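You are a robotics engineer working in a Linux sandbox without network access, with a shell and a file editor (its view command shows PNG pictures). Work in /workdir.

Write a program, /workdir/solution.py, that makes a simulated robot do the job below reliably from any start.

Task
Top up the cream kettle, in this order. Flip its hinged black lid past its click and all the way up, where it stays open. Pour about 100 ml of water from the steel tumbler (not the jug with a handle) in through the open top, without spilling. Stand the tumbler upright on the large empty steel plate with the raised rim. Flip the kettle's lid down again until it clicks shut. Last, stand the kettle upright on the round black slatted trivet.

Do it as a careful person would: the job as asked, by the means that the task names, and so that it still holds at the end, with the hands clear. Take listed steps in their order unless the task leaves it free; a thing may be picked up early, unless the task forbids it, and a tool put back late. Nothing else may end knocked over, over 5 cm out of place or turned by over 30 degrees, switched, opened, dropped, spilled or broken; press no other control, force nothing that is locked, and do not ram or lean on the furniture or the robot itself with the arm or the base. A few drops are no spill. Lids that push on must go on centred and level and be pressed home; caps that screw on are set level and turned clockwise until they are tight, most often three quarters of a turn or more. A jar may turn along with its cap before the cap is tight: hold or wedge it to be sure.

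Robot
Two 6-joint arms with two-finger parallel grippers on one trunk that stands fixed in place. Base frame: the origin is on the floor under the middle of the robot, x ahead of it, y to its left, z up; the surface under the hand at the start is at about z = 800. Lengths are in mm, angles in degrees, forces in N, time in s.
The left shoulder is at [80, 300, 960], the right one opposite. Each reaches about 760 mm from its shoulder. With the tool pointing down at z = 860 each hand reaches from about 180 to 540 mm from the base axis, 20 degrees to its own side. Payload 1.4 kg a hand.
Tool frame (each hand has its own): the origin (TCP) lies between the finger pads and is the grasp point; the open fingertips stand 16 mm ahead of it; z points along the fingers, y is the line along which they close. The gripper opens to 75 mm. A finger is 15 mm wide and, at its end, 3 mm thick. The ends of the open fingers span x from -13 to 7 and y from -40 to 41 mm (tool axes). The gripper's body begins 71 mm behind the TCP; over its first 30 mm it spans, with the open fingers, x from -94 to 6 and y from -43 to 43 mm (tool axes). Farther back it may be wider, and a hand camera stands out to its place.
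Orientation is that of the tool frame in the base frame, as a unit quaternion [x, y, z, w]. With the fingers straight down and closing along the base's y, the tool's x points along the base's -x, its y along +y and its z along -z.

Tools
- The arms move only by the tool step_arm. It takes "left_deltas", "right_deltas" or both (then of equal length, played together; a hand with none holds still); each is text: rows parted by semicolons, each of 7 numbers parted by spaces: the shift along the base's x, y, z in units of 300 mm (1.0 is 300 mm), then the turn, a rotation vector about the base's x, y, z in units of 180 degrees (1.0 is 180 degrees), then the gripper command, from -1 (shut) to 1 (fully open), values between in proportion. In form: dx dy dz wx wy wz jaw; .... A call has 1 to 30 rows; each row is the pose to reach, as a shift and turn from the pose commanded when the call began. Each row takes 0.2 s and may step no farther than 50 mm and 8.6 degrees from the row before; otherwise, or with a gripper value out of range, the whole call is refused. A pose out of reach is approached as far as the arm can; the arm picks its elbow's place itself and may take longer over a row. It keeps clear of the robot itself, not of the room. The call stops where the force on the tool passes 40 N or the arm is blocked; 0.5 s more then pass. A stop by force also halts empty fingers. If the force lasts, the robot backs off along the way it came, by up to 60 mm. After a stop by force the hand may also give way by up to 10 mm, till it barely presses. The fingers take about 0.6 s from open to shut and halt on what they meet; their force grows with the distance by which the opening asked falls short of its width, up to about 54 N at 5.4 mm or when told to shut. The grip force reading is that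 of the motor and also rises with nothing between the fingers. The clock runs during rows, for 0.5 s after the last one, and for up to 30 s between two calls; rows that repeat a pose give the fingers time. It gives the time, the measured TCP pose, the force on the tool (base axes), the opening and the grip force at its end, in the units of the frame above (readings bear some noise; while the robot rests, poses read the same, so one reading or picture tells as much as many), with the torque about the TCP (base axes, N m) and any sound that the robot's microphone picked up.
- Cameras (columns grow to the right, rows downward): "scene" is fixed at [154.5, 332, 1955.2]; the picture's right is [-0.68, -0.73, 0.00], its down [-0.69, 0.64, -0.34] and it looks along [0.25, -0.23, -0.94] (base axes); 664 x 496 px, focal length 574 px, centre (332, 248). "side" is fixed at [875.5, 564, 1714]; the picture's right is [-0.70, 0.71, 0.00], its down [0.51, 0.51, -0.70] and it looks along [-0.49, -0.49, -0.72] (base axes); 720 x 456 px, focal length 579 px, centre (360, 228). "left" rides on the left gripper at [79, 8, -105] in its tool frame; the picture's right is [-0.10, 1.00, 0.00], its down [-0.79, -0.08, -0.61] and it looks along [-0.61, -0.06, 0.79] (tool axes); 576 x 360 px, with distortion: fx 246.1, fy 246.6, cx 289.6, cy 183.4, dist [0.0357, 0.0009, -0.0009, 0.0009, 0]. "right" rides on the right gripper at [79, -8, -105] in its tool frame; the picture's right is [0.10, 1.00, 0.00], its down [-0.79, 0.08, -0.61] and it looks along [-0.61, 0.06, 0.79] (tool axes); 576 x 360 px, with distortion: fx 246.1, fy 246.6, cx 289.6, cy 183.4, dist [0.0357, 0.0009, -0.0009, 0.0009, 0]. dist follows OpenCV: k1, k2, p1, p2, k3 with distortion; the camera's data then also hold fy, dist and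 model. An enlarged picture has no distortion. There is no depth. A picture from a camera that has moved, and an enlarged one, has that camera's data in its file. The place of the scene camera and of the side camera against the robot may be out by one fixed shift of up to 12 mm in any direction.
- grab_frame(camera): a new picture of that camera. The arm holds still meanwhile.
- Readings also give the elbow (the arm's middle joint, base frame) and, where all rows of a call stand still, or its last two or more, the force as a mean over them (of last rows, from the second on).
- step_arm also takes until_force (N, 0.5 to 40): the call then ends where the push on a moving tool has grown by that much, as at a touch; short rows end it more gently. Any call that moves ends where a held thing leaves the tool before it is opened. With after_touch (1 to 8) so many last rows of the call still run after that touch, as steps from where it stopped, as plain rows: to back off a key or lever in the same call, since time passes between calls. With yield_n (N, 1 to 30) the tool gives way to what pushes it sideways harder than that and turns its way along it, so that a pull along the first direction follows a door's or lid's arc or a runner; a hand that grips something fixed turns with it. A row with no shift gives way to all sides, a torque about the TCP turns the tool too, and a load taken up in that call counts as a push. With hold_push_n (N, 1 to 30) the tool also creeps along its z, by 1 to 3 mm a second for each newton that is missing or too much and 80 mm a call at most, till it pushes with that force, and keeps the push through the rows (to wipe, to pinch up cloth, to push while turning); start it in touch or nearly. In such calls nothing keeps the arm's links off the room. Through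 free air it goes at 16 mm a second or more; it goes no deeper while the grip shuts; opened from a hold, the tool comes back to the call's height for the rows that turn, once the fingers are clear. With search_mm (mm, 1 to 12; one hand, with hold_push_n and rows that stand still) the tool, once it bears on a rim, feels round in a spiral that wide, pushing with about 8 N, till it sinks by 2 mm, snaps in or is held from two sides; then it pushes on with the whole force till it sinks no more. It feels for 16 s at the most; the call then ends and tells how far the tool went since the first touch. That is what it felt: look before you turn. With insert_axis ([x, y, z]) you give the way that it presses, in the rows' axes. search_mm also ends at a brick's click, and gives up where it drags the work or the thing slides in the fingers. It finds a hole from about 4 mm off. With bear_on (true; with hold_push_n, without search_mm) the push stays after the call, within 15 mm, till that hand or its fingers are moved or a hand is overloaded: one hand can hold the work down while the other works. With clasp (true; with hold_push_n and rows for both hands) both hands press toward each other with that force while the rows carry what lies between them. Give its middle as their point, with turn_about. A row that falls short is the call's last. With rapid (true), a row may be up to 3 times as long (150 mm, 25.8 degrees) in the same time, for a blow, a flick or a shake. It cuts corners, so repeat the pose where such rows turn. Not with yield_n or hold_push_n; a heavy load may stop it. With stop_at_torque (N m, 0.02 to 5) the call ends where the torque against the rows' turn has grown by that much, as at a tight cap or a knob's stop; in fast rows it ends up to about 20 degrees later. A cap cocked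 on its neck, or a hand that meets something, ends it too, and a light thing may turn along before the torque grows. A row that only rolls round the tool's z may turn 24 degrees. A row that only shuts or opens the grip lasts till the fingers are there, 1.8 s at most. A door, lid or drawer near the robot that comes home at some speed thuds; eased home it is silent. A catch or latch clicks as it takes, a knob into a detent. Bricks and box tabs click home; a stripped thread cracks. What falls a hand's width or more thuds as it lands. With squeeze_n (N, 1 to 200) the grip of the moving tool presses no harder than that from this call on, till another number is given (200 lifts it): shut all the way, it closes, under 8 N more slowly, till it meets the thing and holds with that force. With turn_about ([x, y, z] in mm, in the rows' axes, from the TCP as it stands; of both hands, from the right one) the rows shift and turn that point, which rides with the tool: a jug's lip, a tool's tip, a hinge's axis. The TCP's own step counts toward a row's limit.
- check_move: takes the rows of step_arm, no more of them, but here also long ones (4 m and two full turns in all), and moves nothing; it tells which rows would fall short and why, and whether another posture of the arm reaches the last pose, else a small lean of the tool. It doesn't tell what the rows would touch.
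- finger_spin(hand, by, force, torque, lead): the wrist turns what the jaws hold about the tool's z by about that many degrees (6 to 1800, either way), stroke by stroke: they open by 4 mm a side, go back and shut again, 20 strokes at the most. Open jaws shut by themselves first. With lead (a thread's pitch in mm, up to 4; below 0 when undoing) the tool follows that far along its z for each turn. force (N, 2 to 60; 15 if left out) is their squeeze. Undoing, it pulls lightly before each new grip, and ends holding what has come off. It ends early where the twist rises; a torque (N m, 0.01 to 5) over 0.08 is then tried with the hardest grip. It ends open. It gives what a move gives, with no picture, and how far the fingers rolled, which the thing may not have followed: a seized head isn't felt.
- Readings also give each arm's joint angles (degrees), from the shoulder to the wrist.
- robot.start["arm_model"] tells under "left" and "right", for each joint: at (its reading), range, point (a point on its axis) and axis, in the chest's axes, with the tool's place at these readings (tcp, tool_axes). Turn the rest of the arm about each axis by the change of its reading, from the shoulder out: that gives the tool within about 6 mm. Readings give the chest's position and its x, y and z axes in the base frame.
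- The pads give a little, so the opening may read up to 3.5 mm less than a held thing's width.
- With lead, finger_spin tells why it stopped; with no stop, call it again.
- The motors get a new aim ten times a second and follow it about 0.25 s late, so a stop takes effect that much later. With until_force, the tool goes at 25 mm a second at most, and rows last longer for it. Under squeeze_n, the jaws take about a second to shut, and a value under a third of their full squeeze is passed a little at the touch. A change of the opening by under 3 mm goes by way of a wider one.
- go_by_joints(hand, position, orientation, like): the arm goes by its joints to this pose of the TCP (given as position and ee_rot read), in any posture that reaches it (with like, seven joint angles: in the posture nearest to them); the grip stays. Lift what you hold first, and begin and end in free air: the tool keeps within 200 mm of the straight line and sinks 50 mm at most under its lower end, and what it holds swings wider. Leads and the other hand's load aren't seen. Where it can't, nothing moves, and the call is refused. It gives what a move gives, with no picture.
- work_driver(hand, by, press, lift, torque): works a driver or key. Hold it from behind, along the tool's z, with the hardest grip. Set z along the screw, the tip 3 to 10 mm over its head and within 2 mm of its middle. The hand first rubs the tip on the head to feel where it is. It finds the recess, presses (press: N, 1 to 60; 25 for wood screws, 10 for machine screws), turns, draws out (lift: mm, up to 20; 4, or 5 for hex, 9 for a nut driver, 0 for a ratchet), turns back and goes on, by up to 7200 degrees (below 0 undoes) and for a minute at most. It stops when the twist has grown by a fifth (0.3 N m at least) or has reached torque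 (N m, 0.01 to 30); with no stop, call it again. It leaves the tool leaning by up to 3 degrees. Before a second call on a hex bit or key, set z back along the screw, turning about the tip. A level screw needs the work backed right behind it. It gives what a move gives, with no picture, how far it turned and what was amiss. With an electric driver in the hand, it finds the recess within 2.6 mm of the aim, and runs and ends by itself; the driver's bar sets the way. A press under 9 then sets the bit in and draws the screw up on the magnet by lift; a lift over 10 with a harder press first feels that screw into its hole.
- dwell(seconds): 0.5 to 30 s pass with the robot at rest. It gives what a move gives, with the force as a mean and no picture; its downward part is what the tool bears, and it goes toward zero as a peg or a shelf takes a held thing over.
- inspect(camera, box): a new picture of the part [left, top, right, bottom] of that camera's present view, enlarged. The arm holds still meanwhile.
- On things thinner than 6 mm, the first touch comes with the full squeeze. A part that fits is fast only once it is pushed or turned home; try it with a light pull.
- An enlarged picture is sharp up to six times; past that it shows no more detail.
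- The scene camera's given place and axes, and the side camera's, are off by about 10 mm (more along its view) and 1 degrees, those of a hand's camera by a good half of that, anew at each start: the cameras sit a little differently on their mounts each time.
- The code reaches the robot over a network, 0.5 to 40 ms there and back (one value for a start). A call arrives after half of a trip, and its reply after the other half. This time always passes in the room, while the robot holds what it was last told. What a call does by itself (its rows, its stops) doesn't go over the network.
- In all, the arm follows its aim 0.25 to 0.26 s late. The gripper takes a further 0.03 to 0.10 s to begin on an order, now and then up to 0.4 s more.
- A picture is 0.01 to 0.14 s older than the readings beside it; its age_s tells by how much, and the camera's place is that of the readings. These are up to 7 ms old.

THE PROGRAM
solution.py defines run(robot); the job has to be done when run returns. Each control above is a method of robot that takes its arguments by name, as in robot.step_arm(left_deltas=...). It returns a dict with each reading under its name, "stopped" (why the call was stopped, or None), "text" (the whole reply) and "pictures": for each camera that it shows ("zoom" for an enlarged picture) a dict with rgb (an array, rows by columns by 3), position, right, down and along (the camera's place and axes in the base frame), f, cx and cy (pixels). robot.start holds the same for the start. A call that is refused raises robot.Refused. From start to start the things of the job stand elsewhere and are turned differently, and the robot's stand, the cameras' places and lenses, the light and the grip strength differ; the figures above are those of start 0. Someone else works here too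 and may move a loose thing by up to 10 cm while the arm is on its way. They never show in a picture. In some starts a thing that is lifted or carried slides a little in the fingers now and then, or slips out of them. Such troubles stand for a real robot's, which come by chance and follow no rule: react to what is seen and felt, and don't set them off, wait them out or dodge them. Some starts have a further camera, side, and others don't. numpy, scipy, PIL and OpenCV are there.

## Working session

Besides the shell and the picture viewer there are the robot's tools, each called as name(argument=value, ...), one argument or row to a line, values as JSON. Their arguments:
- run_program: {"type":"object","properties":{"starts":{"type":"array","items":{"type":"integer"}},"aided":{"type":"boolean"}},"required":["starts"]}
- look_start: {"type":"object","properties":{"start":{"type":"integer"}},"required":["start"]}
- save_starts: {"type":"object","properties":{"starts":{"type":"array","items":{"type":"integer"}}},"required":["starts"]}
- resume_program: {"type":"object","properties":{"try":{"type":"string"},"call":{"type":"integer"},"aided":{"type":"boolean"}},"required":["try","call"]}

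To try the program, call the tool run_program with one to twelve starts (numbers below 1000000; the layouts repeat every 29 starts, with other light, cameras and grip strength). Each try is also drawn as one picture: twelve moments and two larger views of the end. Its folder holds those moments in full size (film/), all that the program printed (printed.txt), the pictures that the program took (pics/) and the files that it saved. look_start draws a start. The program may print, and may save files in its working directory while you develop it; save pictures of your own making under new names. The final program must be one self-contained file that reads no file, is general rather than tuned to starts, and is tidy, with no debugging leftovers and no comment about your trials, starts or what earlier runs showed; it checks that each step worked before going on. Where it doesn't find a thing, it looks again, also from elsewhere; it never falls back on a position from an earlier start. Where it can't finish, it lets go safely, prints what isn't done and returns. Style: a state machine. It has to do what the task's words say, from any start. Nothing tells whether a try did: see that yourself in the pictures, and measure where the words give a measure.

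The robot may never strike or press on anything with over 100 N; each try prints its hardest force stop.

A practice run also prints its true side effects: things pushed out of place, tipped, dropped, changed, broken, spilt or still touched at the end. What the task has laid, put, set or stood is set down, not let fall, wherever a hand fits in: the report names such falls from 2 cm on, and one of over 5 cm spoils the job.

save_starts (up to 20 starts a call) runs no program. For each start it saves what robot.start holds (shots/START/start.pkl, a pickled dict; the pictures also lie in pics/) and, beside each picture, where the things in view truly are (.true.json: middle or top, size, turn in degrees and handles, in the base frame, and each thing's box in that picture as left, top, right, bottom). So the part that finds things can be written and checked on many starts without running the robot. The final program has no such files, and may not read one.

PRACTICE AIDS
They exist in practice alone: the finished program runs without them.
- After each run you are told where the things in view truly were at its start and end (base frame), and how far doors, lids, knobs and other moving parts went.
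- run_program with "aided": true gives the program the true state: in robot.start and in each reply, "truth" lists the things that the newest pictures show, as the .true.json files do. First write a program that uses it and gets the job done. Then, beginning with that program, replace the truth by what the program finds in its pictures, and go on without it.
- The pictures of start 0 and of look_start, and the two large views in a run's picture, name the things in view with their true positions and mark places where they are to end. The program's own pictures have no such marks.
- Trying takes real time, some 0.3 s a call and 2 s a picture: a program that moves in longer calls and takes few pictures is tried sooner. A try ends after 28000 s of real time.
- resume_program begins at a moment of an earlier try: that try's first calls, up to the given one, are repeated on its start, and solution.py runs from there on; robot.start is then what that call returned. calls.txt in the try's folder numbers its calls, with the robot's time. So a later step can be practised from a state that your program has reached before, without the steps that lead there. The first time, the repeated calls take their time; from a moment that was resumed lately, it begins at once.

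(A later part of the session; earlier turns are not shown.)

run_program(
  starts=[4,17,8,10,6,28],
  aided=true,
)

```text
start 4: the program ran to its end; ended at 301 s after 172 calls; force stops 0; side effects: none; picture: runs/028_start4/film.png
truly, at the start (base frame, mm): kettle lid middle [498.0, -42.0, 999.0], turned to -0.0 degrees (shut 0.0, open 82.0); steel tumbler middle [506.0, 196.0, 848.0], turned 99.0 degrees; kettle middle [526.0, -38.0, 898.0], turned 8.0 degrees; rimmed steel plate middle [547.0, 420.0, 811.0], turned -92.0 degrees; trivet middle [559.0, -300.0, 809.0], turned 95.0 degrees; kettle switch middle [564.0, -131.0, 822.0], turned to -0.0 degrees (shut 0.0, open 14.0); kitchen scale tare button middle [729.0, -320.0, 819.0], slid to -0.0 (shut 0.0, open 2.0); spoon middle [732.0, 295.0, 809.0], turned -88.0 degrees; noodle saucepan middle [799.0, 382.0, 846.0], turned -87.0 degrees; kitchen scale middle [815.0, -265.0, 809.0], turned -90.0 degrees; school tiffin box lid middle [785.0, 125.0, 852.0], turned -90.0 degrees; school tiffin box middle [785.0, 125.0, 828.0], turned -90.0 degrees
truly, at the end (base frame, mm): kettle lid middle [549.0, -277.0, 1017.0], turned to -0.0 degrees (shut 0.0, open 82.0); steel tumbler middle [555.0, 416.0, 852.0], turned 139.0 degrees; kettle middle [560.0, -303.0, 916.0], turned -67.0 degrees; rimmed steel plate middle [547.0, 420.0, 811.0], turned -92.0 degrees; trivet middle [559.0, -300.0, 809.0], turned 95.0 degrees; kettle switch middle [481.0, -363.0, 840.0], turned to 0.0 degrees (shut 0.0, open 14.0)
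truly, parts that move: kettle lid turns from 0 (shut) to 82 (open) degrees: -0 at the start, -0 to 82 on the way, -0 at the end; kettle switch turns from 0 (shut) to 14 (open) degrees: -0 at the start, -0 to -0 on the way, 0 at the end; kitchen scale tare button slides from 0 (shut) to 2 (open) mm: -0 at the start, -0 to -0 on the way, -0 at the end; top drawer slides from 0 (shut) to 475 (open) mm: 0 at the start, 0 to 0 on the way, 0 at the end; blender speed dial turns from 0 (shut) to 120 (open) degrees: 0 at the start, 0 to 0 on the way, 0 at the end
The kettle is topped up and stands on the trivet; the tumbler stands on the plate.

start 17: the program ran to its end; ended at 363 s after 201 calls; force stops 0; side effects: none; picture: runs/028_start17/film.png
truly, at the start (base frame, mm): kettle lid middle [519.0, -32.0, 999.0], turned to -0.0 degrees (shut 0.0, open 82.0); steel tumbler middle [496.0, 174.0, 848.0], turned -113.0 degrees; kettle middle [544.0, -20.0, 898.0], turned 26.0 degrees; rimmed steel plate middle [580.0, 350.0, 811.0], turned -90.0 degrees; trivet middle [593.0, -303.0, 809.0], turned -1.0 degrees; kettle switch middle [608.0, -97.0, 822.0], turned to -0.0 degrees (shut 0.0, open 14.0); kitchen scale tare button middle [729.0, -320.0, 819.0], slid to -0.0 (shut 0.0, open 2.0); spoon middle [732.0, 295.0, 809.0], turned -88.0 degrees; noodle saucepan middle [799.0, 382.0, 846.0], turned -87.0 degrees; kitchen scale middle [815.0, -265.0, 809.0], turned -90.0 degrees; school tiffin box lid middle [785.0, 125.0, 852.0], turned -90.0 degrees; school tiffin box middle [785.0, 125.0, 828.0], turned -90.0 degrees
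truly, at the end (base frame, mm): kettle lid middle [588.0, -278.0, 1017.0], turned to -0.0 degrees (shut 0.0, open 82.0); steel tumbler middle [595.0, 347.0, 852.0], turned -84.0 degrees; kettle middle [599.0, -304.0, 916.0], turned -64.0 degrees; rimmed steel plate middle [580.0, 350.0, 811.0], turned -90.0 degrees; trivet middle [593.0, -303.0, 809.0], turned -1.0 degrees; kettle switch middle [523.0, -367.0, 840.0], turned to 0.0 degrees (shut 0.0, open 14.0)
truly, parts that move: kettle lid turns from 0 (shut) to 82 (open) degrees: -0 at the start, -0 to 82 on the way, -0 at the end; kettle switch turns from 0 (shut) to 14 (open) degrees: -0 at the start, -0 to -0 on the way, 0 at the end; kitchen scale tare button slides from 0 (shut) to 2 (open) mm: -0 at the start, -0 to -0 on the way, -0 at the end; blender speed dial turns from 0 (shut) to 120 (open) degrees: 0 at the start, 0 to 0 on the way, 0 at the end
shut_lid: the kettle is not where it was
The kettle is topped up and stands on the trivet; the tumbler stands on the plate.

start 8: the program ran to its end; ended at 336 s after 286 calls; force stops 0; side effects: tumbler tipped; spilled 123 ml or g; spilled 40 ml, which were soaked up; tumbler was dropped, not set down; something was spilt; picture: runs/028_start8/film.png
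truly, at the start (base frame, mm): kettle lid middle [515.0, -101.0, 999.0], turned to -0.0 degrees (shut 0.0, open 82.0); steel tumbler middle [520.0, 111.0, 848.0], turned -91.0 degrees; kettle middle [524.0, -74.0, 898.0], turned 72.0 degrees; rimmed steel plate middle [467.0, 322.0, 811.0], turned 0.0 degrees; trivet middle [470.0, -345.0, 809.0], turned -5.0 degrees; kitchen scale tare button middle [679.0, -370.0, 819.0], slid to -0.0 (shut 0.0, open 2.0); spoon middle [682.0, 245.0, 809.0], turned -88.0 degrees; kettle switch middle [623.0, -80.0, 822.0], turned to -0.0 degrees (shut 0.0, open 14.0); noodle saucepan middle [749.0, 332.0, 846.0], turned -87.0 degrees; kitchen scale middle [765.0, -315.0, 809.0], turned -90.0 degrees; school tiffin box lid middle [735.0, 75.0, 852.0], turned -90.0 degrees; school tiffin box middle [735.0, 75.0, 828.0], turned -90.0 degrees; checked dish cloth middle [764.0, -107.0, 802.0], its own corners [[660.0, -5.0, 804.0], [662.0, -211.0, 801.0], [869.0, -207.0, 801.0], [865.0, -5.0, 801.0]], 100% lying open; fork middle [798.0, 215.0, 811.0], turned -90.0 degrees
truly, at the end (base frame, mm): kettle lid middle [505.0, -144.0, 1056.0], turned to 81.8 degrees (shut 0.0, open 82.0); steel tumbler middle [839.0, -139.0, 833.0], turned -35.0 degrees; kettle middle [504.0, -123.0, 898.0], turned -88.0 degrees; rimmed steel plate middle [467.0, 322.0, 811.0], turned 0.0 degrees; trivet middle [470.0, -345.0, 809.0], turned -5.0 degrees; kettle switch middle [408.0, -149.0, 822.0], turned to 0.0 degrees (shut 0.0, open 14.0)
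truly, parts that move: kettle lid turns from 0 (shut) to 82 (open) degrees: -0 at the start, -0 to 82 on the way, 81.8 at the end; kitchen scale tare button slides from 0 (shut) to 2 (open) mm: -0 at the start, -0 to -0 on the way, -0 at the end; kettle switch turns from 0 (shut) to 14 (open) degrees: -0 at the start, -0 to -0 on the way, 0 at the end; blender speed dial turns from 0 (shut) to 120 (open) degrees: 0 at the start, 0 to 0 on the way, 0 at the end
pour: the left arm was stopped: stopped in row 14 (left hand): the held thing left the tool; the commanded pose is now the measured one
assess: the tumbler is not found standing anywhere
assess: the tumbler is not found standing anywhere
assess: the tumbler is not found standing anywhere
assess: the tumbler is not found standing anywhere
assess: the tumbler is not found standing anywhere
assess: the tumbler is not found standing anywhere
assess: the tumbler is not found standing anywhere
assess: the tumbler is not found standing anywhere
assess: the tumbler is not found standing anywhere
assess: the tumbler is not found standing anywhere
Not done: pour the water into the kettle; stand the tumbler on the plate; shut the lid; stand the kettle on the trivet

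start 10: the program ran to its end; ended at 294 s after 174 calls; force stops 0; side effects: none; picture: runs/028_start10/film.png
truly, at the start (base frame, mm): kettle lid middle [621.0, -33.0, 999.0], turned to -0.0 degrees (shut 0.0, open 82.0); steel tumbler middle [495.0, 165.0, 848.0], turned -67.0 degrees; kettle middle [620.0, -61.0, 898.0], turned -90.0 degrees; rimmed steel plate middle [569.0, 346.0, 811.0], turned -93.0 degrees; trivet middle [541.0, -294.0, 809.0], turned -95.0 degrees; kettle switch middle [523.0, -85.0, 822.0], turned to -0.0 degrees (shut 0.0, open 14.0); kitchen scale tare button middle [729.0, -320.0, 819.0], slid to -0.0 (shut 0.0, open 2.0); spoon middle [732.0, 295.0, 809.0], turned -88.0 degrees; noodle saucepan middle [799.0, 382.0, 846.0], turned -87.0 degrees; kitchen scale middle [815.0, -265.0, 809.0], turned -90.0 degrees; school tiffin box lid middle [785.0, 125.0, 852.0], turned -90.0 degrees; school tiffin box middle [785.0, 125.0, 828.0], turned -90.0 degrees
truly, at the end (base frame, mm): kettle lid middle [544.0, -269.0, 1017.0], turned to -0.0 degrees (shut 0.0, open 82.0); steel tumbler middle [574.0, 339.0, 852.0], turned -44.0 degrees; kettle middle [550.0, -296.0, 916.0], turned -76.0 degrees; rimmed steel plate middle [569.0, 346.0, 811.0], turned -93.0 degrees; trivet middle [541.0, -294.0, 809.0], turned -95.0 degrees; kettle switch middle [463.0, -343.0, 840.0], turned to 0.0 degrees (shut 0.0, open 14.0)
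truly, parts that move: kettle lid turns from 0 (shut) to 82 (open) degrees: -0 at the start, -0 to 82 on the way, -0 at the end; kettle switch turns from 0 (shut) to 14 (open) degrees: -0 at the start, -0 to -0 on the way, 0 at the end; kitchen scale tare button slides from 0 (shut) to 2 (open) mm: -0 at the start, -0 to -0 on the way, -0 at the end; blender speed dial turns from 0 (shut) to 120 (open) degrees: 0 at the start, 0 to 0 on the way, 0 at the end
The kettle is topped up and stands on the trivet; the tumbler stands on the plate.

start 6: the program ran to its end; ended at 262 s after 154 calls; force stops 0; side effects: none; picture: runs/028_start6/film.png
truly, at the start (base frame, mm): kettle lid middle [571.0, -33.0, 999.0], turned to -0.0 degrees (shut 0.0, open 82.0); steel tumbler middle [519.0, 120.0, 848.0], turned 111.0 degrees; kettle middle [570.0, -61.0, 898.0], turned -90.0 degrees; rimmed steel plate middle [511.0, 318.0, 811.0], turned 78.0 degrees; trivet middle [519.0, -293.0, 809.0], turned -3.0 degrees; kettle switch middle [473.0, -85.0, 822.0], turned to -0.0 degrees (shut 0.0, open 14.0); kitchen scale tare button middle [679.0, -320.0, 819.0], slid to -0.0 (shut 0.0, open 2.0); spoon middle [682.0, 295.0, 809.0], turned -88.0 degrees; noodle saucepan middle [749.0, 382.0, 846.0], turned -87.0 degrees; kitchen scale middle [765.0, -265.0, 809.0], turned -90.0 degrees; school tiffin box lid middle [735.0, 125.0, 852.0], turned -90.0 degrees; school tiffin box middle [735.0, 125.0, 828.0], turned -90.0 degrees; fork middle [798.0, 265.0, 811.0], turned -90.0 degrees; checked dish cloth middle [764.0, -57.0, 802.0], its own corners [[660.0, 45.0, 804.0], [662.0, -161.0, 801.0], [869.0, -157.0, 801.0], [865.0, 45.0, 801.0]], 100%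 lying open
truly, at the end (base frame, mm): kettle lid middle [509.0, -268.0, 1017.0], turned to -0.0 degrees (shut 0.0, open 82.0); steel tumbler middle [514.0, 321.0, 852.0], turned 137.0 degrees; kettle middle [519.0, -294.0, 916.0], turned -68.0 degrees; rimmed steel plate middle [511.0, 318.0, 811.0], turned 78.0 degrees; trivet middle [519.0, -293.0, 809.0], turned -3.0 degrees; kettle switch middle [439.0, -353.0, 840.0], turned to 0.0 degrees (shut 0.0, open 14.0)
truly, parts that move: kettle lid turns from 0 (shut) to 82 (open) degrees: -0 at the start, -0 to 82 on the way, -0 at the end; kettle switch turns from 0 (shut) to 14 (open) degrees: -0 at the start, -0 to -0 on the way, 0 at the end; kitchen scale tare button slides from 0 (shut) to 2 (open) mm: -0 at the start, -0 to -0 on the way, -0 at the end; blender speed dial turns from 0 (shut) to 120 (open) degrees: 0 at the start, 0 to 0 on the way, 0 at the end; blender drive turns from 0 (shut) to 180 (open) degrees: 0 at the start, 0 to 0 on the way, 0 at the end
The kettle is topped up and stands on the trivet; the tumbler stands on the plate.

start 28: the program ran to its end; ended at 297 s after 176 calls; force stops 0; side effects: none; picture: runs/028_start28/film.png
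truly, at the start (base frame, mm): kettle lid middle [465.0, -51.0, 999.0], turned to -0.0 degrees (shut 0.0, open 82.0); steel tumbler middle [432.0, 138.0, 848.0], turned 117.0 degrees; kettle middle [493.0, -53.0, 898.0], turned -4.0 degrees; rimmed steel plate middle [437.0, 419.0, 811.0], turned -17.0 degrees; trivet middle [468.0, -244.0, 809.0], turned -1.0 degrees; kettle switch middle [510.0, -151.0, 822.0], turned to -0.0 degrees (shut 0.0, open 14.0); kitchen scale tare button middle [629.0, -320.0, 819.0], slid to -0.0 (shut 0.0, open 2.0); spoon middle [632.0, 295.0, 809.0], turned -88.0 degrees; noodle saucepan middle [699.0, 382.0, 846.0], turned -87.0 degrees; kitchen scale middle [715.0, -265.0, 809.0], turned -90.0 degrees; school tiffin box lid middle [685.0, 125.0, 852.0], turned -90.0 degrees; school tiffin box middle [685.0, 125.0, 828.0], turned -90.0 degrees; fork middle [748.0, 265.0, 811.0], turned -90.0 degrees; checked dish cloth middle [714.0, -57.0, 802.0], its own corners [[610.0, 45.0, 804.0], [612.0, -161.0, 801.0], [819.0, -157.0, 801.0], [815.0, 45.0, 801.0]], 100% lying open; masala cup middle [805.0, 325.0, 811.0], turned -90.0 degrees
truly, at the end (base frame, mm): kettle lid middle [468.0, -247.0, 1017.0], turned to -0.0 degrees (shut 0.0, open 82.0); steel tumbler middle [442.0, 417.0, 852.0], turned 166.0 degrees; kettle middle [444.0, -262.0, 916.0], turned -147.0 degrees; rimmed steel plate middle [437.0, 419.0, 811.0], turned -17.0 degrees; trivet middle [468.0, -244.0, 809.0], turned -1.0 degrees; kettle switch middle [371.0, -194.0, 840.0], turned to 0.0 degrees (shut 0.0, open 14.0)
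truly, parts that move: kettle lid turns from 0 (shut) to 82 (open) degrees: -0 at the start, -0 to 82 on the way, -0 at the end; kettle switch turns from 0 (shut) to 14 (open) degrees: -0 at the start, -0 to -0 on the way, 0 at the end; kitchen scale tare button slides from 0 (shut) to 2 (open) mm: -0 at the start, -0 to -0 on the way, -0 at the end; blender speed dial turns from 0 (shut) to 120 (open) degrees: 0 at the start, 0 to 0 on the way, 0 at the end
The kettle is topped up and stands on the trivet; the tumbler stands on the plate.
```

```bash
cd /workdir && dev/lg 028_start8 . 220 | awk '/take_tumbler/{f=1} f{print; n++} n>40{exit}'
```

```text
[108 196s] ===== take_tumbler
[109 196s] levels [(65.0, 0.99), (12.5, 0.66), (44.0, 0.35), (26.5, 0.27)]
[109 196s] water 65.0 0.99 163.75
[109 196s] plan reach the tumbler's place left 0 margin 58 clear 38
[111 203s] measure tumbler [520.1 110.9 800. -0.7 0. ] lid 82.0 sup 0.88 share 0.87 TRUE [520. 111. 800. -91. 0.]
[112 203s] sight left tumbler [ 3.3 -3.7 0.5] [79.6]
[116 209s] at tumbler [520.2 110.9 800. -0.7 0. ] TRUE [520. 111. 800. -91. 0.]
[117 210s] gripped tumbler [520.2 110.9 800. -0.7 0. ] TRUE [522. 110. 799. -92. 3.]
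[120 212s] see_load tumbler [536.7 114.9 830.3 -21.4 8.4] [ 4.5 -1. -0.5 0.7 -9.8 0.3 1. 0.3 -0. ] [92.5 93.2] TRUE [528. 113. 824. -82. 9.]
[120 212s] ===== pour
[120 212s] pour (np.float64(-11.448460209054133), np.float64(-146.44846020905413), 25, 5) 8
[121 218s] TROUBLE the left arm was stopped: stopped in row 14 (left hand): the held thing left the tool; the commanded pose is now the measured one
[121 218s] ===== recover
[125 223s] let go tumbler [520.2 110.9 800. -0.7 0. ] TRUE [ 839. -139. 780. -35. 82.]
[125 223s] ===== assess
[127 227s] measure kettle [502.9 -91.2 800. -88.6 0. ] lid 82.0 sup 0.75 share 1.0 TRUE [502.8 -92.3 800. -88. 0. 81.8]
[128 227s] measure tumbler [520.1 114.6 800. -0.6 0. ] lid 82.0 sup 0.05 share 1.0 TRUE [ 839. -139. 780. -35. 82.]
[129 227s] candidate tumbler 0.38
[130 227s] measure tumbler [ 530.5 -134.4 800. 0.5 0. ] lid 82.0 sup 0.39 share 0.39 TRUE [ 839. -139. 780. -35. 82.]
[130 227s] candidate tumbler 0.32
[131 227s] measure tumbler [730.8 30.4 800. -0.2 0. ] lid 82.0 sup 0.2 share 1.0 TRUE [ 839. -139. 780. -35. 82.]
[131 227s] candidate tumbler 0.28
[132 227s] measure tumbler [551.9 395.7 800. 0.3 0. ] lid 82.0 sup 0.28 share 0.97 TRUE [ 839. -139. 780. -35. 82.]
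[134 232s] candidate tumbler 0.38
[135 232s] measure tumbler [ 530.2 -134.5 800. 0.7 0. ] lid 82.0 sup 0.41 share 0.39 TRUE [ 839. -139. 780. -35. 82.]
[135 232s] candidate tumbler 0.32
[136 232s] measure tumbler [731.3 30.7 800. -0. 0. ] lid 82.0 sup 0.2 share 1.0 TRUE [ 839. -139. 780. -35. 82.]
[136 232s] candidate tumbler 0.29
[137 232s] measure tumbler [551.8 395.6 800. 0.2 0. ] lid 82.0 sup 0.29 share 0.97 TRUE [ 839. -139. 780. -35. 82.]
[138 232s] candidate tumbler 0.22
[139 232s] measure tumbler [ 594.8 -305.2 800. -0.1 0. ] lid 82.0 sup 0.31 share 1.0 TRUE [ 839. -139. 780. -35. 82.]
[139 232s] candidate tumbler 0.2
[140 232s] measure tumbler [ 529.2 -204.1 800. -0.2 0. ] lid 82.0 sup 0.23 share 0.71 TRUE [ 839. -139. 780. -35. 82.]
[140 232s] candidate tumbler 0.2
[141 232s] measure tumbler [ 424.9 -326.9 800. -0. 0. ] lid 82.0 sup 0.28 share 0.87 TRUE [ 839. -139. 780. -35. 82.]
[142 238s] TROUBLE the tumbler is not found standing anywhere
[142 238s] ===== recover
[142 238s] ===== assess
[143 238s] measure kettle [502.9 -91.3 800. -88.5 0. ] lid 82.0 sup 0.77 share 1.0 TRUE [502.8 -92.3 800. -88. 0. 81.8]
[144 238s] measure tumbler [520.1 114.4 800. -0.7 0. ] lid 82.0 sup 0.05 share 1.0 TRUE [ 839. -139. 780. -35. 82.]
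[145 238s] candidate tumbler 0.37
```

```bash
cd /workdir && dev/lg 028 'weak side|edge|miss|TROUBLE|water|lean' 170 | cut -c1-170 | awk '!/not found standing/' | head -120
```

```text
## 028_start10
[54 93s] water 65.0 1.0 163.75
[87 147s] water 32.5 1.0 69.07
[111 182s] edge [-1. -0. -0.] [70.4 3. ]
[111 182s] edge [-0. -1. -0.] [86.1 37.7]
[111 182s] edge [0. 1. 0.] [-0.7 7. ]
[111 182s] weak side [-0.7 -1.3 0. ]
[130 215s] edge [-1. -0. -0.] [70.4 4.7]
[130 215s] edge [-0. -1. -0.] [86.1 37.7]
[130 215s] edge [0. 1. 0.] [-0.2 1.6]
[130 215s] weak side [-0.7 -1.3 0. ]
[150 248s] edge [-1. -0. -0.] [70.2 5.3]
[150 248s] edge [-0. -1. -0.] [86.3 37.5]
[150 248s] edge [0. 1. 0.] [-1.5 8.6]
[150 248s] weak side [-0.7 -1.3 0. ]
[160 268s] miss [ -87.1 -226.2 18. ]
[165 279s] miss [-0.7 1.3 0. ]
## 028_start17
[90 175s] water 65.0 1.0 163.75
[123 229s] water 29.5 1.0 61.33
[130 236s] TROUBLE the kettle is not where it was
[155 276s] edge [-1. -0. -0.] [1.3 4.2]
[155 276s] edge [-0. -1. -0.] [87.2 83.8]
[155 276s] edge [0. 1. 0.] [14.3 -3.5]
[155 276s] weak side [ 0.4 -0.9 0. ]
[175 308s] edge [-1. -0. -0.] [2. 3.2]
[175 308s] edge [-0. -1. -0.] [87.5 84. ]
[175 308s] edge [0. 1. 0.] [13.9 -3.4]
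[175 308s] weak side [ 0.4 -0.9 0. ]
[185 329s] miss [ 62.2 -235.4 18. ]
[192 340s] miss [-4.5 -1.4 0. ]
## 028_start28
[72 134s] water 65.0 1.0 163.75
[85 155s] lean 1.37 -0.02
[105 186s] water 28.0 0.99 57.52
[129 221s] edge [-1. -0. -0.] [5.1 0. ]
[129 221s] edge [-0. -1. -0.] [10.7 5.9]
[129 221s] edge [0. 1. 0.] [7.3 3.9]
[129 221s] weak side [0. 0. 0.]
[148 250s] edge [-1. -0. -0.] [2.6 0. ]
[148 250s] edge [-0. -1. -0.] [11.3 6.9]
[148 250s] edge [0. 1. 0.] [5.3 5.1]
[148 250s] weak side [0. 0. 0.]
[162 270s] miss [ 4.4 -180.3 18. ]
[167 283s] miss [2. 4.1 0. ]
## 028_start4
[72 137s] water 64.0 1.0 160.53
[105 191s] water 29.0 0.96 60.05
[129 225s] edge [-1. -0. -0.] [1.6 4.7]
[129 225s] edge [-0. -1. -0.] [82.8 69.7]
[129 225s] edge [0. 1. 0.] [7. 3.7]
[129 225s] weak side [ 0.5 -0.9 0. ]
[148 254s] edge [-1. -0. -0.] [0.4 6.2]
[148 254s] edge [-0. -1. -0.] [82.4 70.8]
[148 254s] edge [0. 1. 0.] [11.5 4.3]
[148 254s] weak side [ 0.5 -0.9 0. ]
[158 275s] miss [ 52.7 -219.6 18. ]
[163 286s] miss [-0. 0.2 0. ]
## 028_start6
[54 94s] water 65.0 0.98 163.75
[87 151s] water 29.5 0.86 61.33
[111 185s] edge [-1. -0. -0.] [-7.8 2.5]
[111 185s] edge [-0. -1. -0.] [87. 85.2]
[111 185s] edge [0. 1. 0.] [7.5 2.8]
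[111 185s] weak side [ 0.3 -0.9 0. ]
[130 216s] edge [-1. -0. -0.] [-7.7 2.2]
[130 216s] edge [-0. -1. -0.] [87.1 85.6]
[130 216s] edge [0. 1. 0.] [9.3 2.5]
[130 216s] weak side [ 0.3 -0.9 0. ]
[140 236s] miss [ -67.4 -234.3 18. ]
[145 247s] miss [ 1.7 -2.1 0. ]
## 028_start8
[109 196s] water 65.0 0.99 163.75
[121 218s] TROUBLE the left arm was stopped: stopped in row 14 (left hand): the held thing left the tool; the commanded pose is now the measured one
```

View /workdir/runs/028_start8/film.png

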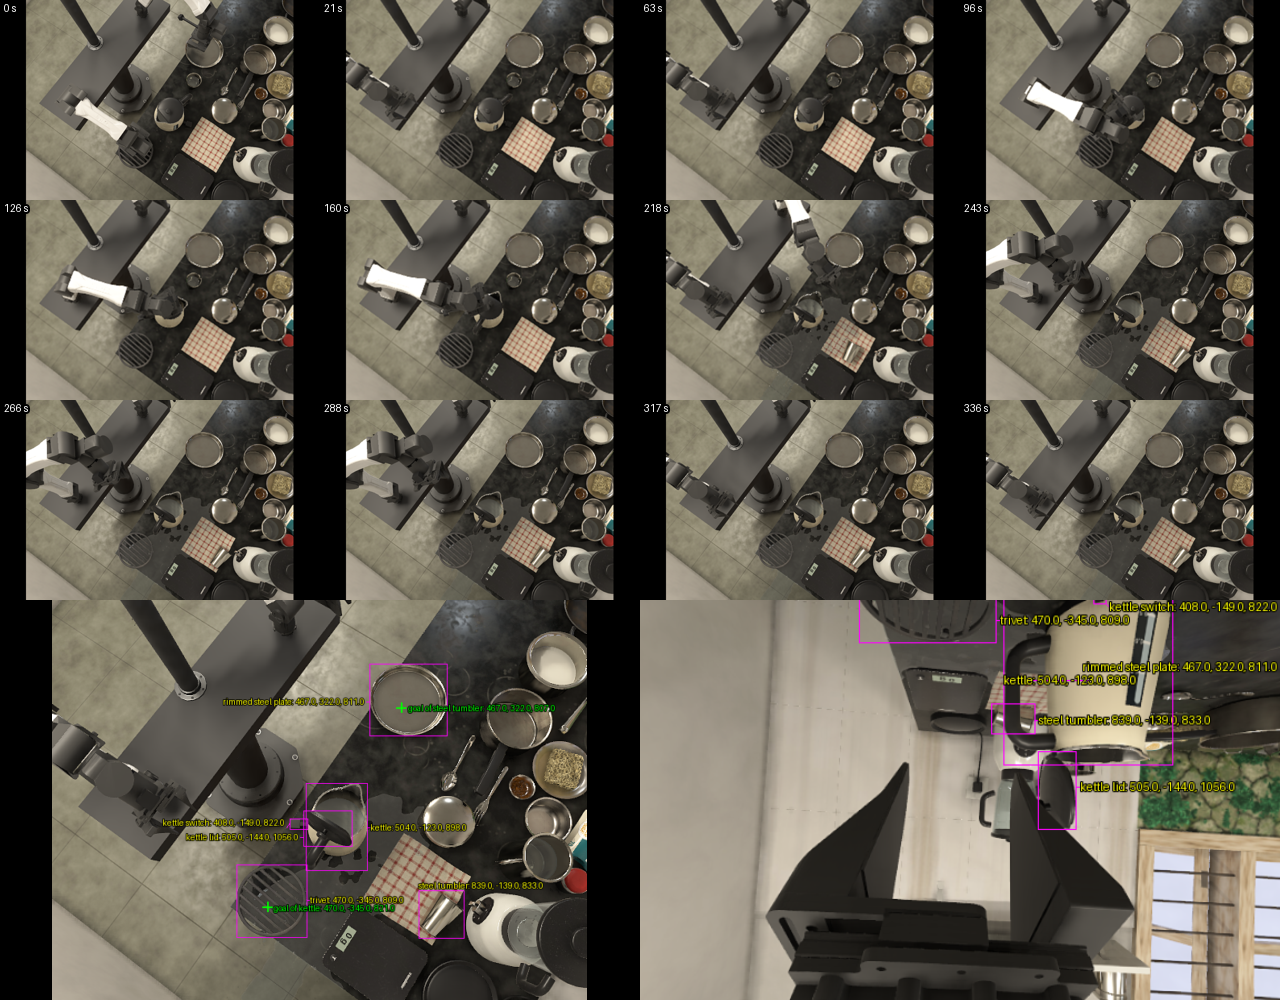

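```bash
cd /workdir && cat dev/lg; ls runs/028_start8 runs/028_start8/film; grep -n "" runs/028_start8/log.txt | sed -n '/take_tumbler/,/===== recover/p' | head -50 | cut -c1-260
```

```text
#!/bin/bash
# lg RUN [pattern] [width]: the log without moves; RUN is a prefix (024) or an exact folder (024_start1)
ds=/workdir/runs/$1; [ -d $ds ] || ds=$(ls -d /workdir/runs/$1*)
for d in $ds; do echo "## $(basename $d)"; grep -vE "   mv " $d/log.txt | grep -E "${2:-.}" | sed -E 's/ +/ /g' | cut -c1-${3:-170}; grep -A30 Traceback $d/printed.txt | tail -6; done
runs/028_start8:
calls.txt
f006_mount0.png
f010_mount0.png
f012_kettle0.png
f013_tumbler0.png
f014_plate0.png
f015_trivet0.png
f017_camera0.png
f019_camera0.png
f021_camera0.png
f023_kettle0.png
f025_camera0.png
f027_camera0.png
f029_camera0.png
f031_kettle0.png
f032_kettle0.png
f033_tumbler0.png
f034_plate0.png
f035_trivet0.png
f037_kettle0.png
f038_sight0.png
f051_kettle0.png
f052_tumbler0.png
f053_plate0.png
f054_trivet0.png
f056_kettle0.png
f057_sight0.png
f069_kettle0.png
f070_tumbler0.png
f071_plate0.png
f072_trivet0.png
f074_kettle0.png
f075_sight0.png
f087_kettle0.png
f088_tumbler0.png
f089_plate0.png
f090_trivet0.png
f092_kettle0.png
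f093_sight0.png
f105_kettle0.png
f106_tumbler0.png
f107_plate0.png
f108_trivet0.png
f111_tumbler0.png
f112_sight0.png
f120_load0.png
f120_load1.png
f127_kettle0.png
f128_tumbler0.png
f130_tumbler0.png
f131_tumbler0.png
f132_tumbler0.png
f135_tumbler0.png
f136_tumbler0.png
f137_tumbler0.png
f139_tumbler0.png
f140_tumbler0.png
f141_tumbler0.png
f143_kettle0.png
f144_tumbler0.png
f146_tumbler0.png
f147_tumbler0.png
f148_tumbler0.png
f151_tumbler0.png
f152_tumbler0.png
f153_tumbler0.png
f155_tumbler0.png
f156_tumbler0.png
f157_tumbler0.png
f159_kettle0.png
f160_tumbler0.png
f162_tumbler0.png
f163_tumbler0.png
f164_tumbler0.png
f167_tumbler0.png
f168_tumbler0.png
f169_tumbler0.png
f171_tumbler0.png
f172_tumbler0.png
f173_tumbler0.png
f175_kettle0.png
f176_tumbler0.png
f178_tumbler0.png
f179_tumbler0.png
f180_tumbler0.png
f183_tumbler0.png
f184_tumbler0.png
f185_tumbler0.png
f187_tumbler0.png
f188_tumbler0.png
f189_tumbler0.png
f191_kettle0.png
f192_tumbler0.png
f194_tumbler0.png
f195_tumbler0.png
f196_tumbler0.png
f199_tumbler0.png
f200_tumbler0.png
f201_tumbler0.png
f203_tumbler0.png
f204_tumbler0.png
f205_tumbler0.png
f207_kettle0.png
f208_tumbler0.png
f210_tumbler0.png
f211_tumbler0.png
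f212_tumbler0.png
f215_tumbler0.png
f216_tumbler0.png
f217_tumbler0.png
f219_tumbler0.png
f220_tumbler0.png
f221_tumbler0.png
f223_kettle0.png
f224_tumbler0.png
f226_tumbler0.png
f227_tumbler0.png
f228_tumbler0.png
f231_tumbler0.png
f232_tumbler0.png
f233_tumbler0.png
f235_tumbler0.png
f236_tumbler0.png
f237_tumbler0.png
f239_kettle0.png
f240_tumbler0.png
f242_tumbler0.png
f243_tumbler0.png
f244_tumbler0.png
f247_tumbler0.png
f248_tumbler0.png
f249_tumbler0.png
f251_tumbler0.png
f252_tumbler0.png
f253_tumbler0.png
f255_kettle0.png
f256_tumbler0.png
f258_tumbler0.png
f259_tumbler0.png
f260_tumbler0.png
f263_tumbler0.png
f264_tumbler0.png
f265_tumbler0.png
f267_tumbler0.png
f268_tumbler0.png
f269_tumbler0.png
f271_kettle0.png
f272_tumbler0.png
f274_tumbler0.png
f275_tumbler0.png
f276_tumbler0.png
f279_tumbler0.png
f280_tumbler0.png
f281_tumbler0.png
f283_tumbler0.png
f284_tumbler0.png
f285_tumbler0.png
film
film.png
log.txt
moves.pkl
pics
printed.txt
replies.pkl
solution.py

runs/028_start8/film:
00_0s.png
01_21s.png
02_63s.png
03_96s.png
04_126s.png
05_160s.png
06_218s.png
07_243s.png
08_266s.png
09_288s.png
10_317s.png
11_336s.png
149:[108 196s] ===== take_tumbler
150:[109 196s] levels [(65.0, 0.99), (12.5, 0.66), (44.0, 0.35), (26.5, 0.27)]
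151:[109 196s] water 65.0 0.99 163.75
152:[109 196s] plan reach the tumbler's place left 0 margin 58 clear 38
153:[110 203s]    mv l [527.5 144.9 935.7] e [-1.3  0.  -0.3] [ 0.1  0.6 -0.3] F [-3.8  0.7 -0.6] gap 74.4 w 
154:[111 203s] measure tumbler [520.1 110.9 800.   -0.7   0. ] lid 82.0 sup 0.88 share 0.87 TRUE [520. 111. 800. -91.   0.]
155:[112 203s] sight left tumbler [ 3.3 -3.7  0.5] [79.6]
156:[113 204s]    mv l [529.4 145.2 937.3] e [0.6 0.4 1.3] [ 0.2 -0.2 -0.1] F [-5.1  2.5 -0.1] gap 35.6 w 
157:[114 206s]    mv l [532.3 144.1 917.7] e [0.7 0.8 1.7] [ 0.2 -0.3  0.2] F [-0.3  0.4  2.5] gap 35.6 w 
158:[115 207s]    mv l [533.9 141.5 899.3] e [-0.  -0.3  0.8] [-0.2  0.1  0.2] F [-0.3  0.5  1. ] gap 35.6 w 
159:[116 209s]    mv l [535.2 139.6 885.9] e [-0.4 -1.2 -0.1] [-0.1 -0.1 -0.2] F [0.1 0.1 1.7] gap 35.6 w 
160:[116 209s] at tumbler [520.2 110.9 800.   -0.7   0. ] TRUE [520. 111. 800. -91.   0.]
161:[117 210s]    mv l [536.2 136.5 888.7] e [ 0.5 -4.3  2.7] [-1.1 -0.7 -1. ] F [0.1 0.7 3. ] gap 10.4 w 
162:[117 210s] gripped tumbler [520.2 110.9 800.   -0.7   0. ] TRUE [522. 110. 799. -92.   3.]
163:[118 212s]    mv l [534.2 143.3 920.9] e [ -1.4   2.5 -10.1] [1.1 1.5 0.7] F [ 0.  -0.1 -4.3] gap 8.0 w 2.44
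164:[120 212s] see_load tumbler [536.7 114.9 830.3 -21.4   8.4] [ 4.5 -1.  -0.5  0.7 -9.8  0.3  1.   0.3 -0. ] [92.5 93.2] TRUE [528. 113. 824. -82.   9.]
165:[120 212s] ===== pour
166:[120 212s] pour (np.float64(-11.448460209054133), np.float64(-146.44846020905413), 25, 5) 8
167:[121 218s]    mv l [ 562.6   -9.2 1146.5] e [13.2 17.2 23.6] [-4.5 -2.5 -1.6] F [ 0.1 -0.8 -1.1] gap 0.0 w 2.44 !! {'stopped': 'stopped in row 14 (left hand): the held thing left the tool; the commanded pose is now the measured one', 'heard': 'thud', 'stop
168:[121 218s] TROUBLE the left arm was stopped: stopped in row 14 (left hand): the held thing left the tool; the commanded pose is now the measured one
169:[121 218s] ===== recover
```

```bash
cd /workdir && grep -n "" runs/026_start8/log.txt | sed -n '/take_tumbler/,/===== check_pour/p' | head -50 | cut -c1-260; echo; grep -n "" runs/026_start9/log.txt | sed -n '/take_tumbler/,/===== recover/p' | head -24 | cut -c1-260
```

```text
148:[107 196s] ===== take_tumbler
149:[108 196s] levels [(65.0, 0.99), (12.5, 0.67), (43.5, 0.35), (26.5, 0.26)]
150:[108 196s] water 65.0 0.99 163.75
151:[108 196s] plan reach the tumbler's place left 0 margin 58 clear 38
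152:[109 202s]    mv l [529.2 145.1 937.2] e [0.4 0.2 1.2] [ 0.2  0.2 -0.1] F [-3.3  0.8 -0.5] gap 74.4 w 
153:[110 202s] measure tumbler [520.2 110.9 800.   -0.7   0. ] lid 82.0 sup 0.87 share 0.88 TRUE [520. 111. 800. -91.   0.]
154:[111 202s] sight left tumbler [ 3.1 -4.4  0.4] [78.3]
155:[112 203s]    mv l [528.9 145.6 935.8] e [ 0.1  0.7 -0.2] [-0.2  0.1  0.1] F [-4.1  0.5 -0.4] gap 35.6 w 
156:[113 205s]    mv l [531.7 141.9 918. ] e [ 0.2 -1.4  2. ] [-0.1 -0.5 -0.1] F [ 2.2 -0.2  2. ] gap 35.6 w 
157:[114 206s]    mv l [532.  141.8 898.8] e [-2.   0.   0.3] [-0.1  0.2 -0.1] F [0.1 0.  1.9] gap 35.6 w 
158:[115 207s]    mv l [535.3 140.8 884.3] e [-0.4 -0.  -1.7] [ 0.   0.5 -0.1] F [1.5 0.9 2. ] gap 35.6 w 
159:[115 207s] at tumbler [520.2 111.  800.   -0.7   0. ] TRUE [520. 111. 800. -91.   0.]
160:[116 209s]    mv l [535.9 140.3 885.6] e [ 0.2 -0.5 -0.4] [-0.4  0.2 -0.4] F [-1.3 -0.7  2.9] gap 10.8 w 
161:[116 209s] gripped tumbler [520.2 111.  800.   -0.7   0. ] TRUE [520. 113. 799. -94.   2.]
162:[117 211s]    mv l [537.6 141.9 923.5] e [ 1.9  1.1 -7.5] [0.6 0.7 0.5] F [ 1.1 -0.1 -6.2] gap 10.4 w 2.44
163:[119 211s] see_load tumbler [525.6 115.8 836.1 -20.5   1.6] [ 0.4  3.1  1.3  0.2 -2.1  1.3  1.3 -1.1 -0.5] [83.2 82.3] TRUE [523. 116. 835. -93.   2.]
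164:[119 211s] ===== pour
165:[119 211s] pour (np.float64(-20.99462454236383), np.float64(-140.99462454236382), 25, 5) 6
166:[120 215s]    mv l [ 568.4  -32.  1123.9] e [ 2.2 -0.8  0.5] [ 0.1 -0.5 -0.4] F [ 0.9 -0.2 -4.6] gap 10.4 w 2.44
167:[121 215s] measure kettle [514.1 -94.8 800.  -77.    0. ] lid 82.0 sup 0.77 share 0.89 TRUE [514.2 -95.1 800.  -77.    0.   82. ]
168:[123 215s] see_load tumbler [ 588.9  -33.2 1034.3  -23.3   27.7] [ 0.7 -1.4  0.2  0.3 -0.3  1.   1.3  3.   0.8] [95.4 91.9] TRUE [ 570.  -50. 1006.  -91.   27.]
169:[124 219s]    mv l [ 563.7  -31.1 1116.2] e [ 0.1  0.4 -0.1] [ 0.2  0.2 -0. ] F [ 5.9 -4.7  0.2] gap 10.4 w 2.44
170:[125 221s]    mv l [ 540.1  -46.4 1101.3] e [-3.   1.6  5.8] [-0.2 -0.3 -0.1] F [-4.1  5.5 -1.6] gap 10.4 w 1.44
171:[126 223s] tilted tumbler [ 602.2  -14.3 1041.9  -38.5   67.2] 32.87 67.11 TRUE [567. -41. 991. -72.  67.]
172:[127 226s]    mv l [ 565.1  -31.4 1125.3] e [-0.5 -1.6  2. ] [ 0.1 -0.8 -0.2] F [-5.4  2.2 -4.8] gap 10.0 w 1.44
173:[127 226s] ===== place_tumbler
174:[128 231s]    mv l [469.6 353.7 934.3] e [ 1.5 -0.2 -2.1] [-0.3  0.6  0.1] F [3.1 0.1 1.3] gap 9.2 w 1.44
175:[129 231s] measure plate [467.4 322.2 800.   -0.8   0. ] lid 82.0 sup 0.84 share 0.83 TRUE [467. 322. 800.   0.   0.]
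176:[131 231s] see_load tumbler [476.2 320.4 848.    3.6   5. ] [-0.   0.5 -1.  -1.3 -5.4  0.4  0.1 -2.3 -1.3] [83.4 81.1] TRUE [472. 323. 846. -69.   5.]
177:[132 233s]    mv l [467.2 353.5 912.3] e [-0.9  0.1 -0.5] [-0.1 -0.1 -0.1] F [-3.1 -1.7 -1.6] gap 9.2 w 1.44
178:[133 235s]    mv l [468.9 354.  896.7] e [0.7 0.7 0.3] [ 0.1 -0.1 -0. ] F [-4.3  0.6 -0.2] gap 9.2 w 1.44
179:[134 236s]    mv l [467.7 354.1 889.4] e [-0.5  0.7  1. ] [0.2 0.  0.2] F [-2.1  0.1  1.3] gap 9.2 w 0.0
180:[134 236s] set down tumbler [466.9 323.4 801.9   3.3   0.2] TRUE [467. 324. 804. -69.   0.]
181:[135 237s]    mv l [467.6 355.1 889.6] e [-0.6  1.7  1.2] [0.2 0.1 0.3] F [-1.  -0.5 -0.7] gap 9.2 w 0.0
182:[136 238s]    mv l [467.7 354.8 889.6] e [0.  0.7 0.2] [-0.   0.   0.1] F [-0.8  0.8  0.5] gap 36.0 w 
183:[137 239s]    mv l [467.  355.5 906.3] e [ 0.   0.2 -3.5] [0. 0. 0.] F [-0.5  0.  -2.4] gap 36.0 w 
184:[138 241s]    mv l [465.1 355.2 940.1] e [-0.8 -0.7 -0.1] [-0.1  0.1  0.1] F [ 1.  -0.3 -2.9] gap 36.0 w 
185:[138 241s] let go tumbler [466.9 323.4 805.    3.3   0. ] TRUE [467. 325. 804. -69.   0.]
186:[138 241s] ===== check_pour

124:[90 165s] ===== take_tumbler
125:[91 165s] levels [(65.0, 0.99), (25.0, 0.47), (8.0, 0.2), (48.5, 0.2)]
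126:[91 165s] water 65.0 0.99 163.75
127:[91 165s] plan reach the tumbler's place left 0 margin 65 clear 50
128:[92 172s]    mv l [577.2 200.2 936. ] e [-0.9  0.  -0. ] [ 0.4 -0.1 -0.1] F [-4.1  0.3  0.8] gap 74.9 w 
129:[93 172s] measure tumbler [574.1 165.3 800.    0.8   0. ] lid 82.0 sup 0.9 share 0.75 TRUE [574. 166. 800. -24.   0.]
130:[94 172s] sight left tumbler [-4.3  3.2 -3. ] [81.6]
131:[95 173s]    mv l [579.9 199.4 936.5] e [ 1.8 -0.7  0.5] [0.  0.1 0.1] F [ 2.7 -0.8  1.2] gap 35.8 w 
132:[96 175s]    mv l [581.7 198.8 917.9] e [ 0.6 -0.1  1.9] [-0.   0.  -0.1] F [ 1.3 -0.6  2.3] gap 35.8 w 
133:[97 176s]    mv l [583.4 198.  898.9] e [-0.3  0.2  0.4] [-0.   0.  -0.1] F [0.9 0.5 1.9] gap 35.8 w 
134:[98 177s]    mv l [585.  196.9 885.4] e [-0.6 -0.1 -0.6] [-0.1 -0.  -0.2] F [-0.7  0.5  1. ] gap 35.8 w 
135:[98 177s] at tumbler [574.1 165.4 800.    0.7   0. ] TRUE [574. 166. 800. -24.   0.]
136:[99 179s]    mv l [585.7 195.4 887.4] e [ 0.2 -1.6  1.4] [-0.7 -0.3 -0.4] F [-0.4  0.4  1.6] gap 10.3 w 
137:[99 179s] gripped tumbler [574.1 165.4 800.    0.7   0. ] TRUE [578. 166. 799. -21.   1.]
138:[100 180s]    mv l [592.4 196.9 942.9] e [ 6.8 -0.1 11.9] [-0.2 -2.7  0.3] F [-1.6  1.1 -1.9] gap 0.0 w 2.44
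139:[100 180s] TROUBLE the tumbler is not between the fingers
140:[100 180s] ===== recover
155:[110 190s] ===== take_tumbler
156:[111 190s] levels [(65.0, 0.94), (27.0, 0.46), (8.5, 0.19), (58.5, 0.18)]
157:[111 190s] water 65.0 0.94 163.75
158:[111 190s] plan reach the tumbler's place left 0 margin 68 clear 49
159:[112 196s]    mv l [588.6 229.  937.1] e [-1.6  2.5  1.1] [ 0.4 -0.4  0.6] F [-6.5  0.7 -0.3] gap 75.1 w 
160:[113 196s] measure tumbler [588.  191.5 800.    0.2   0. ] lid 82.0 sup 0.93 share 0.77 TRUE [588. 192. 800.   2.   0.]
161:[114 196s] sight left tumbler [-4.1  3.8 -3.5] [78.4]
```

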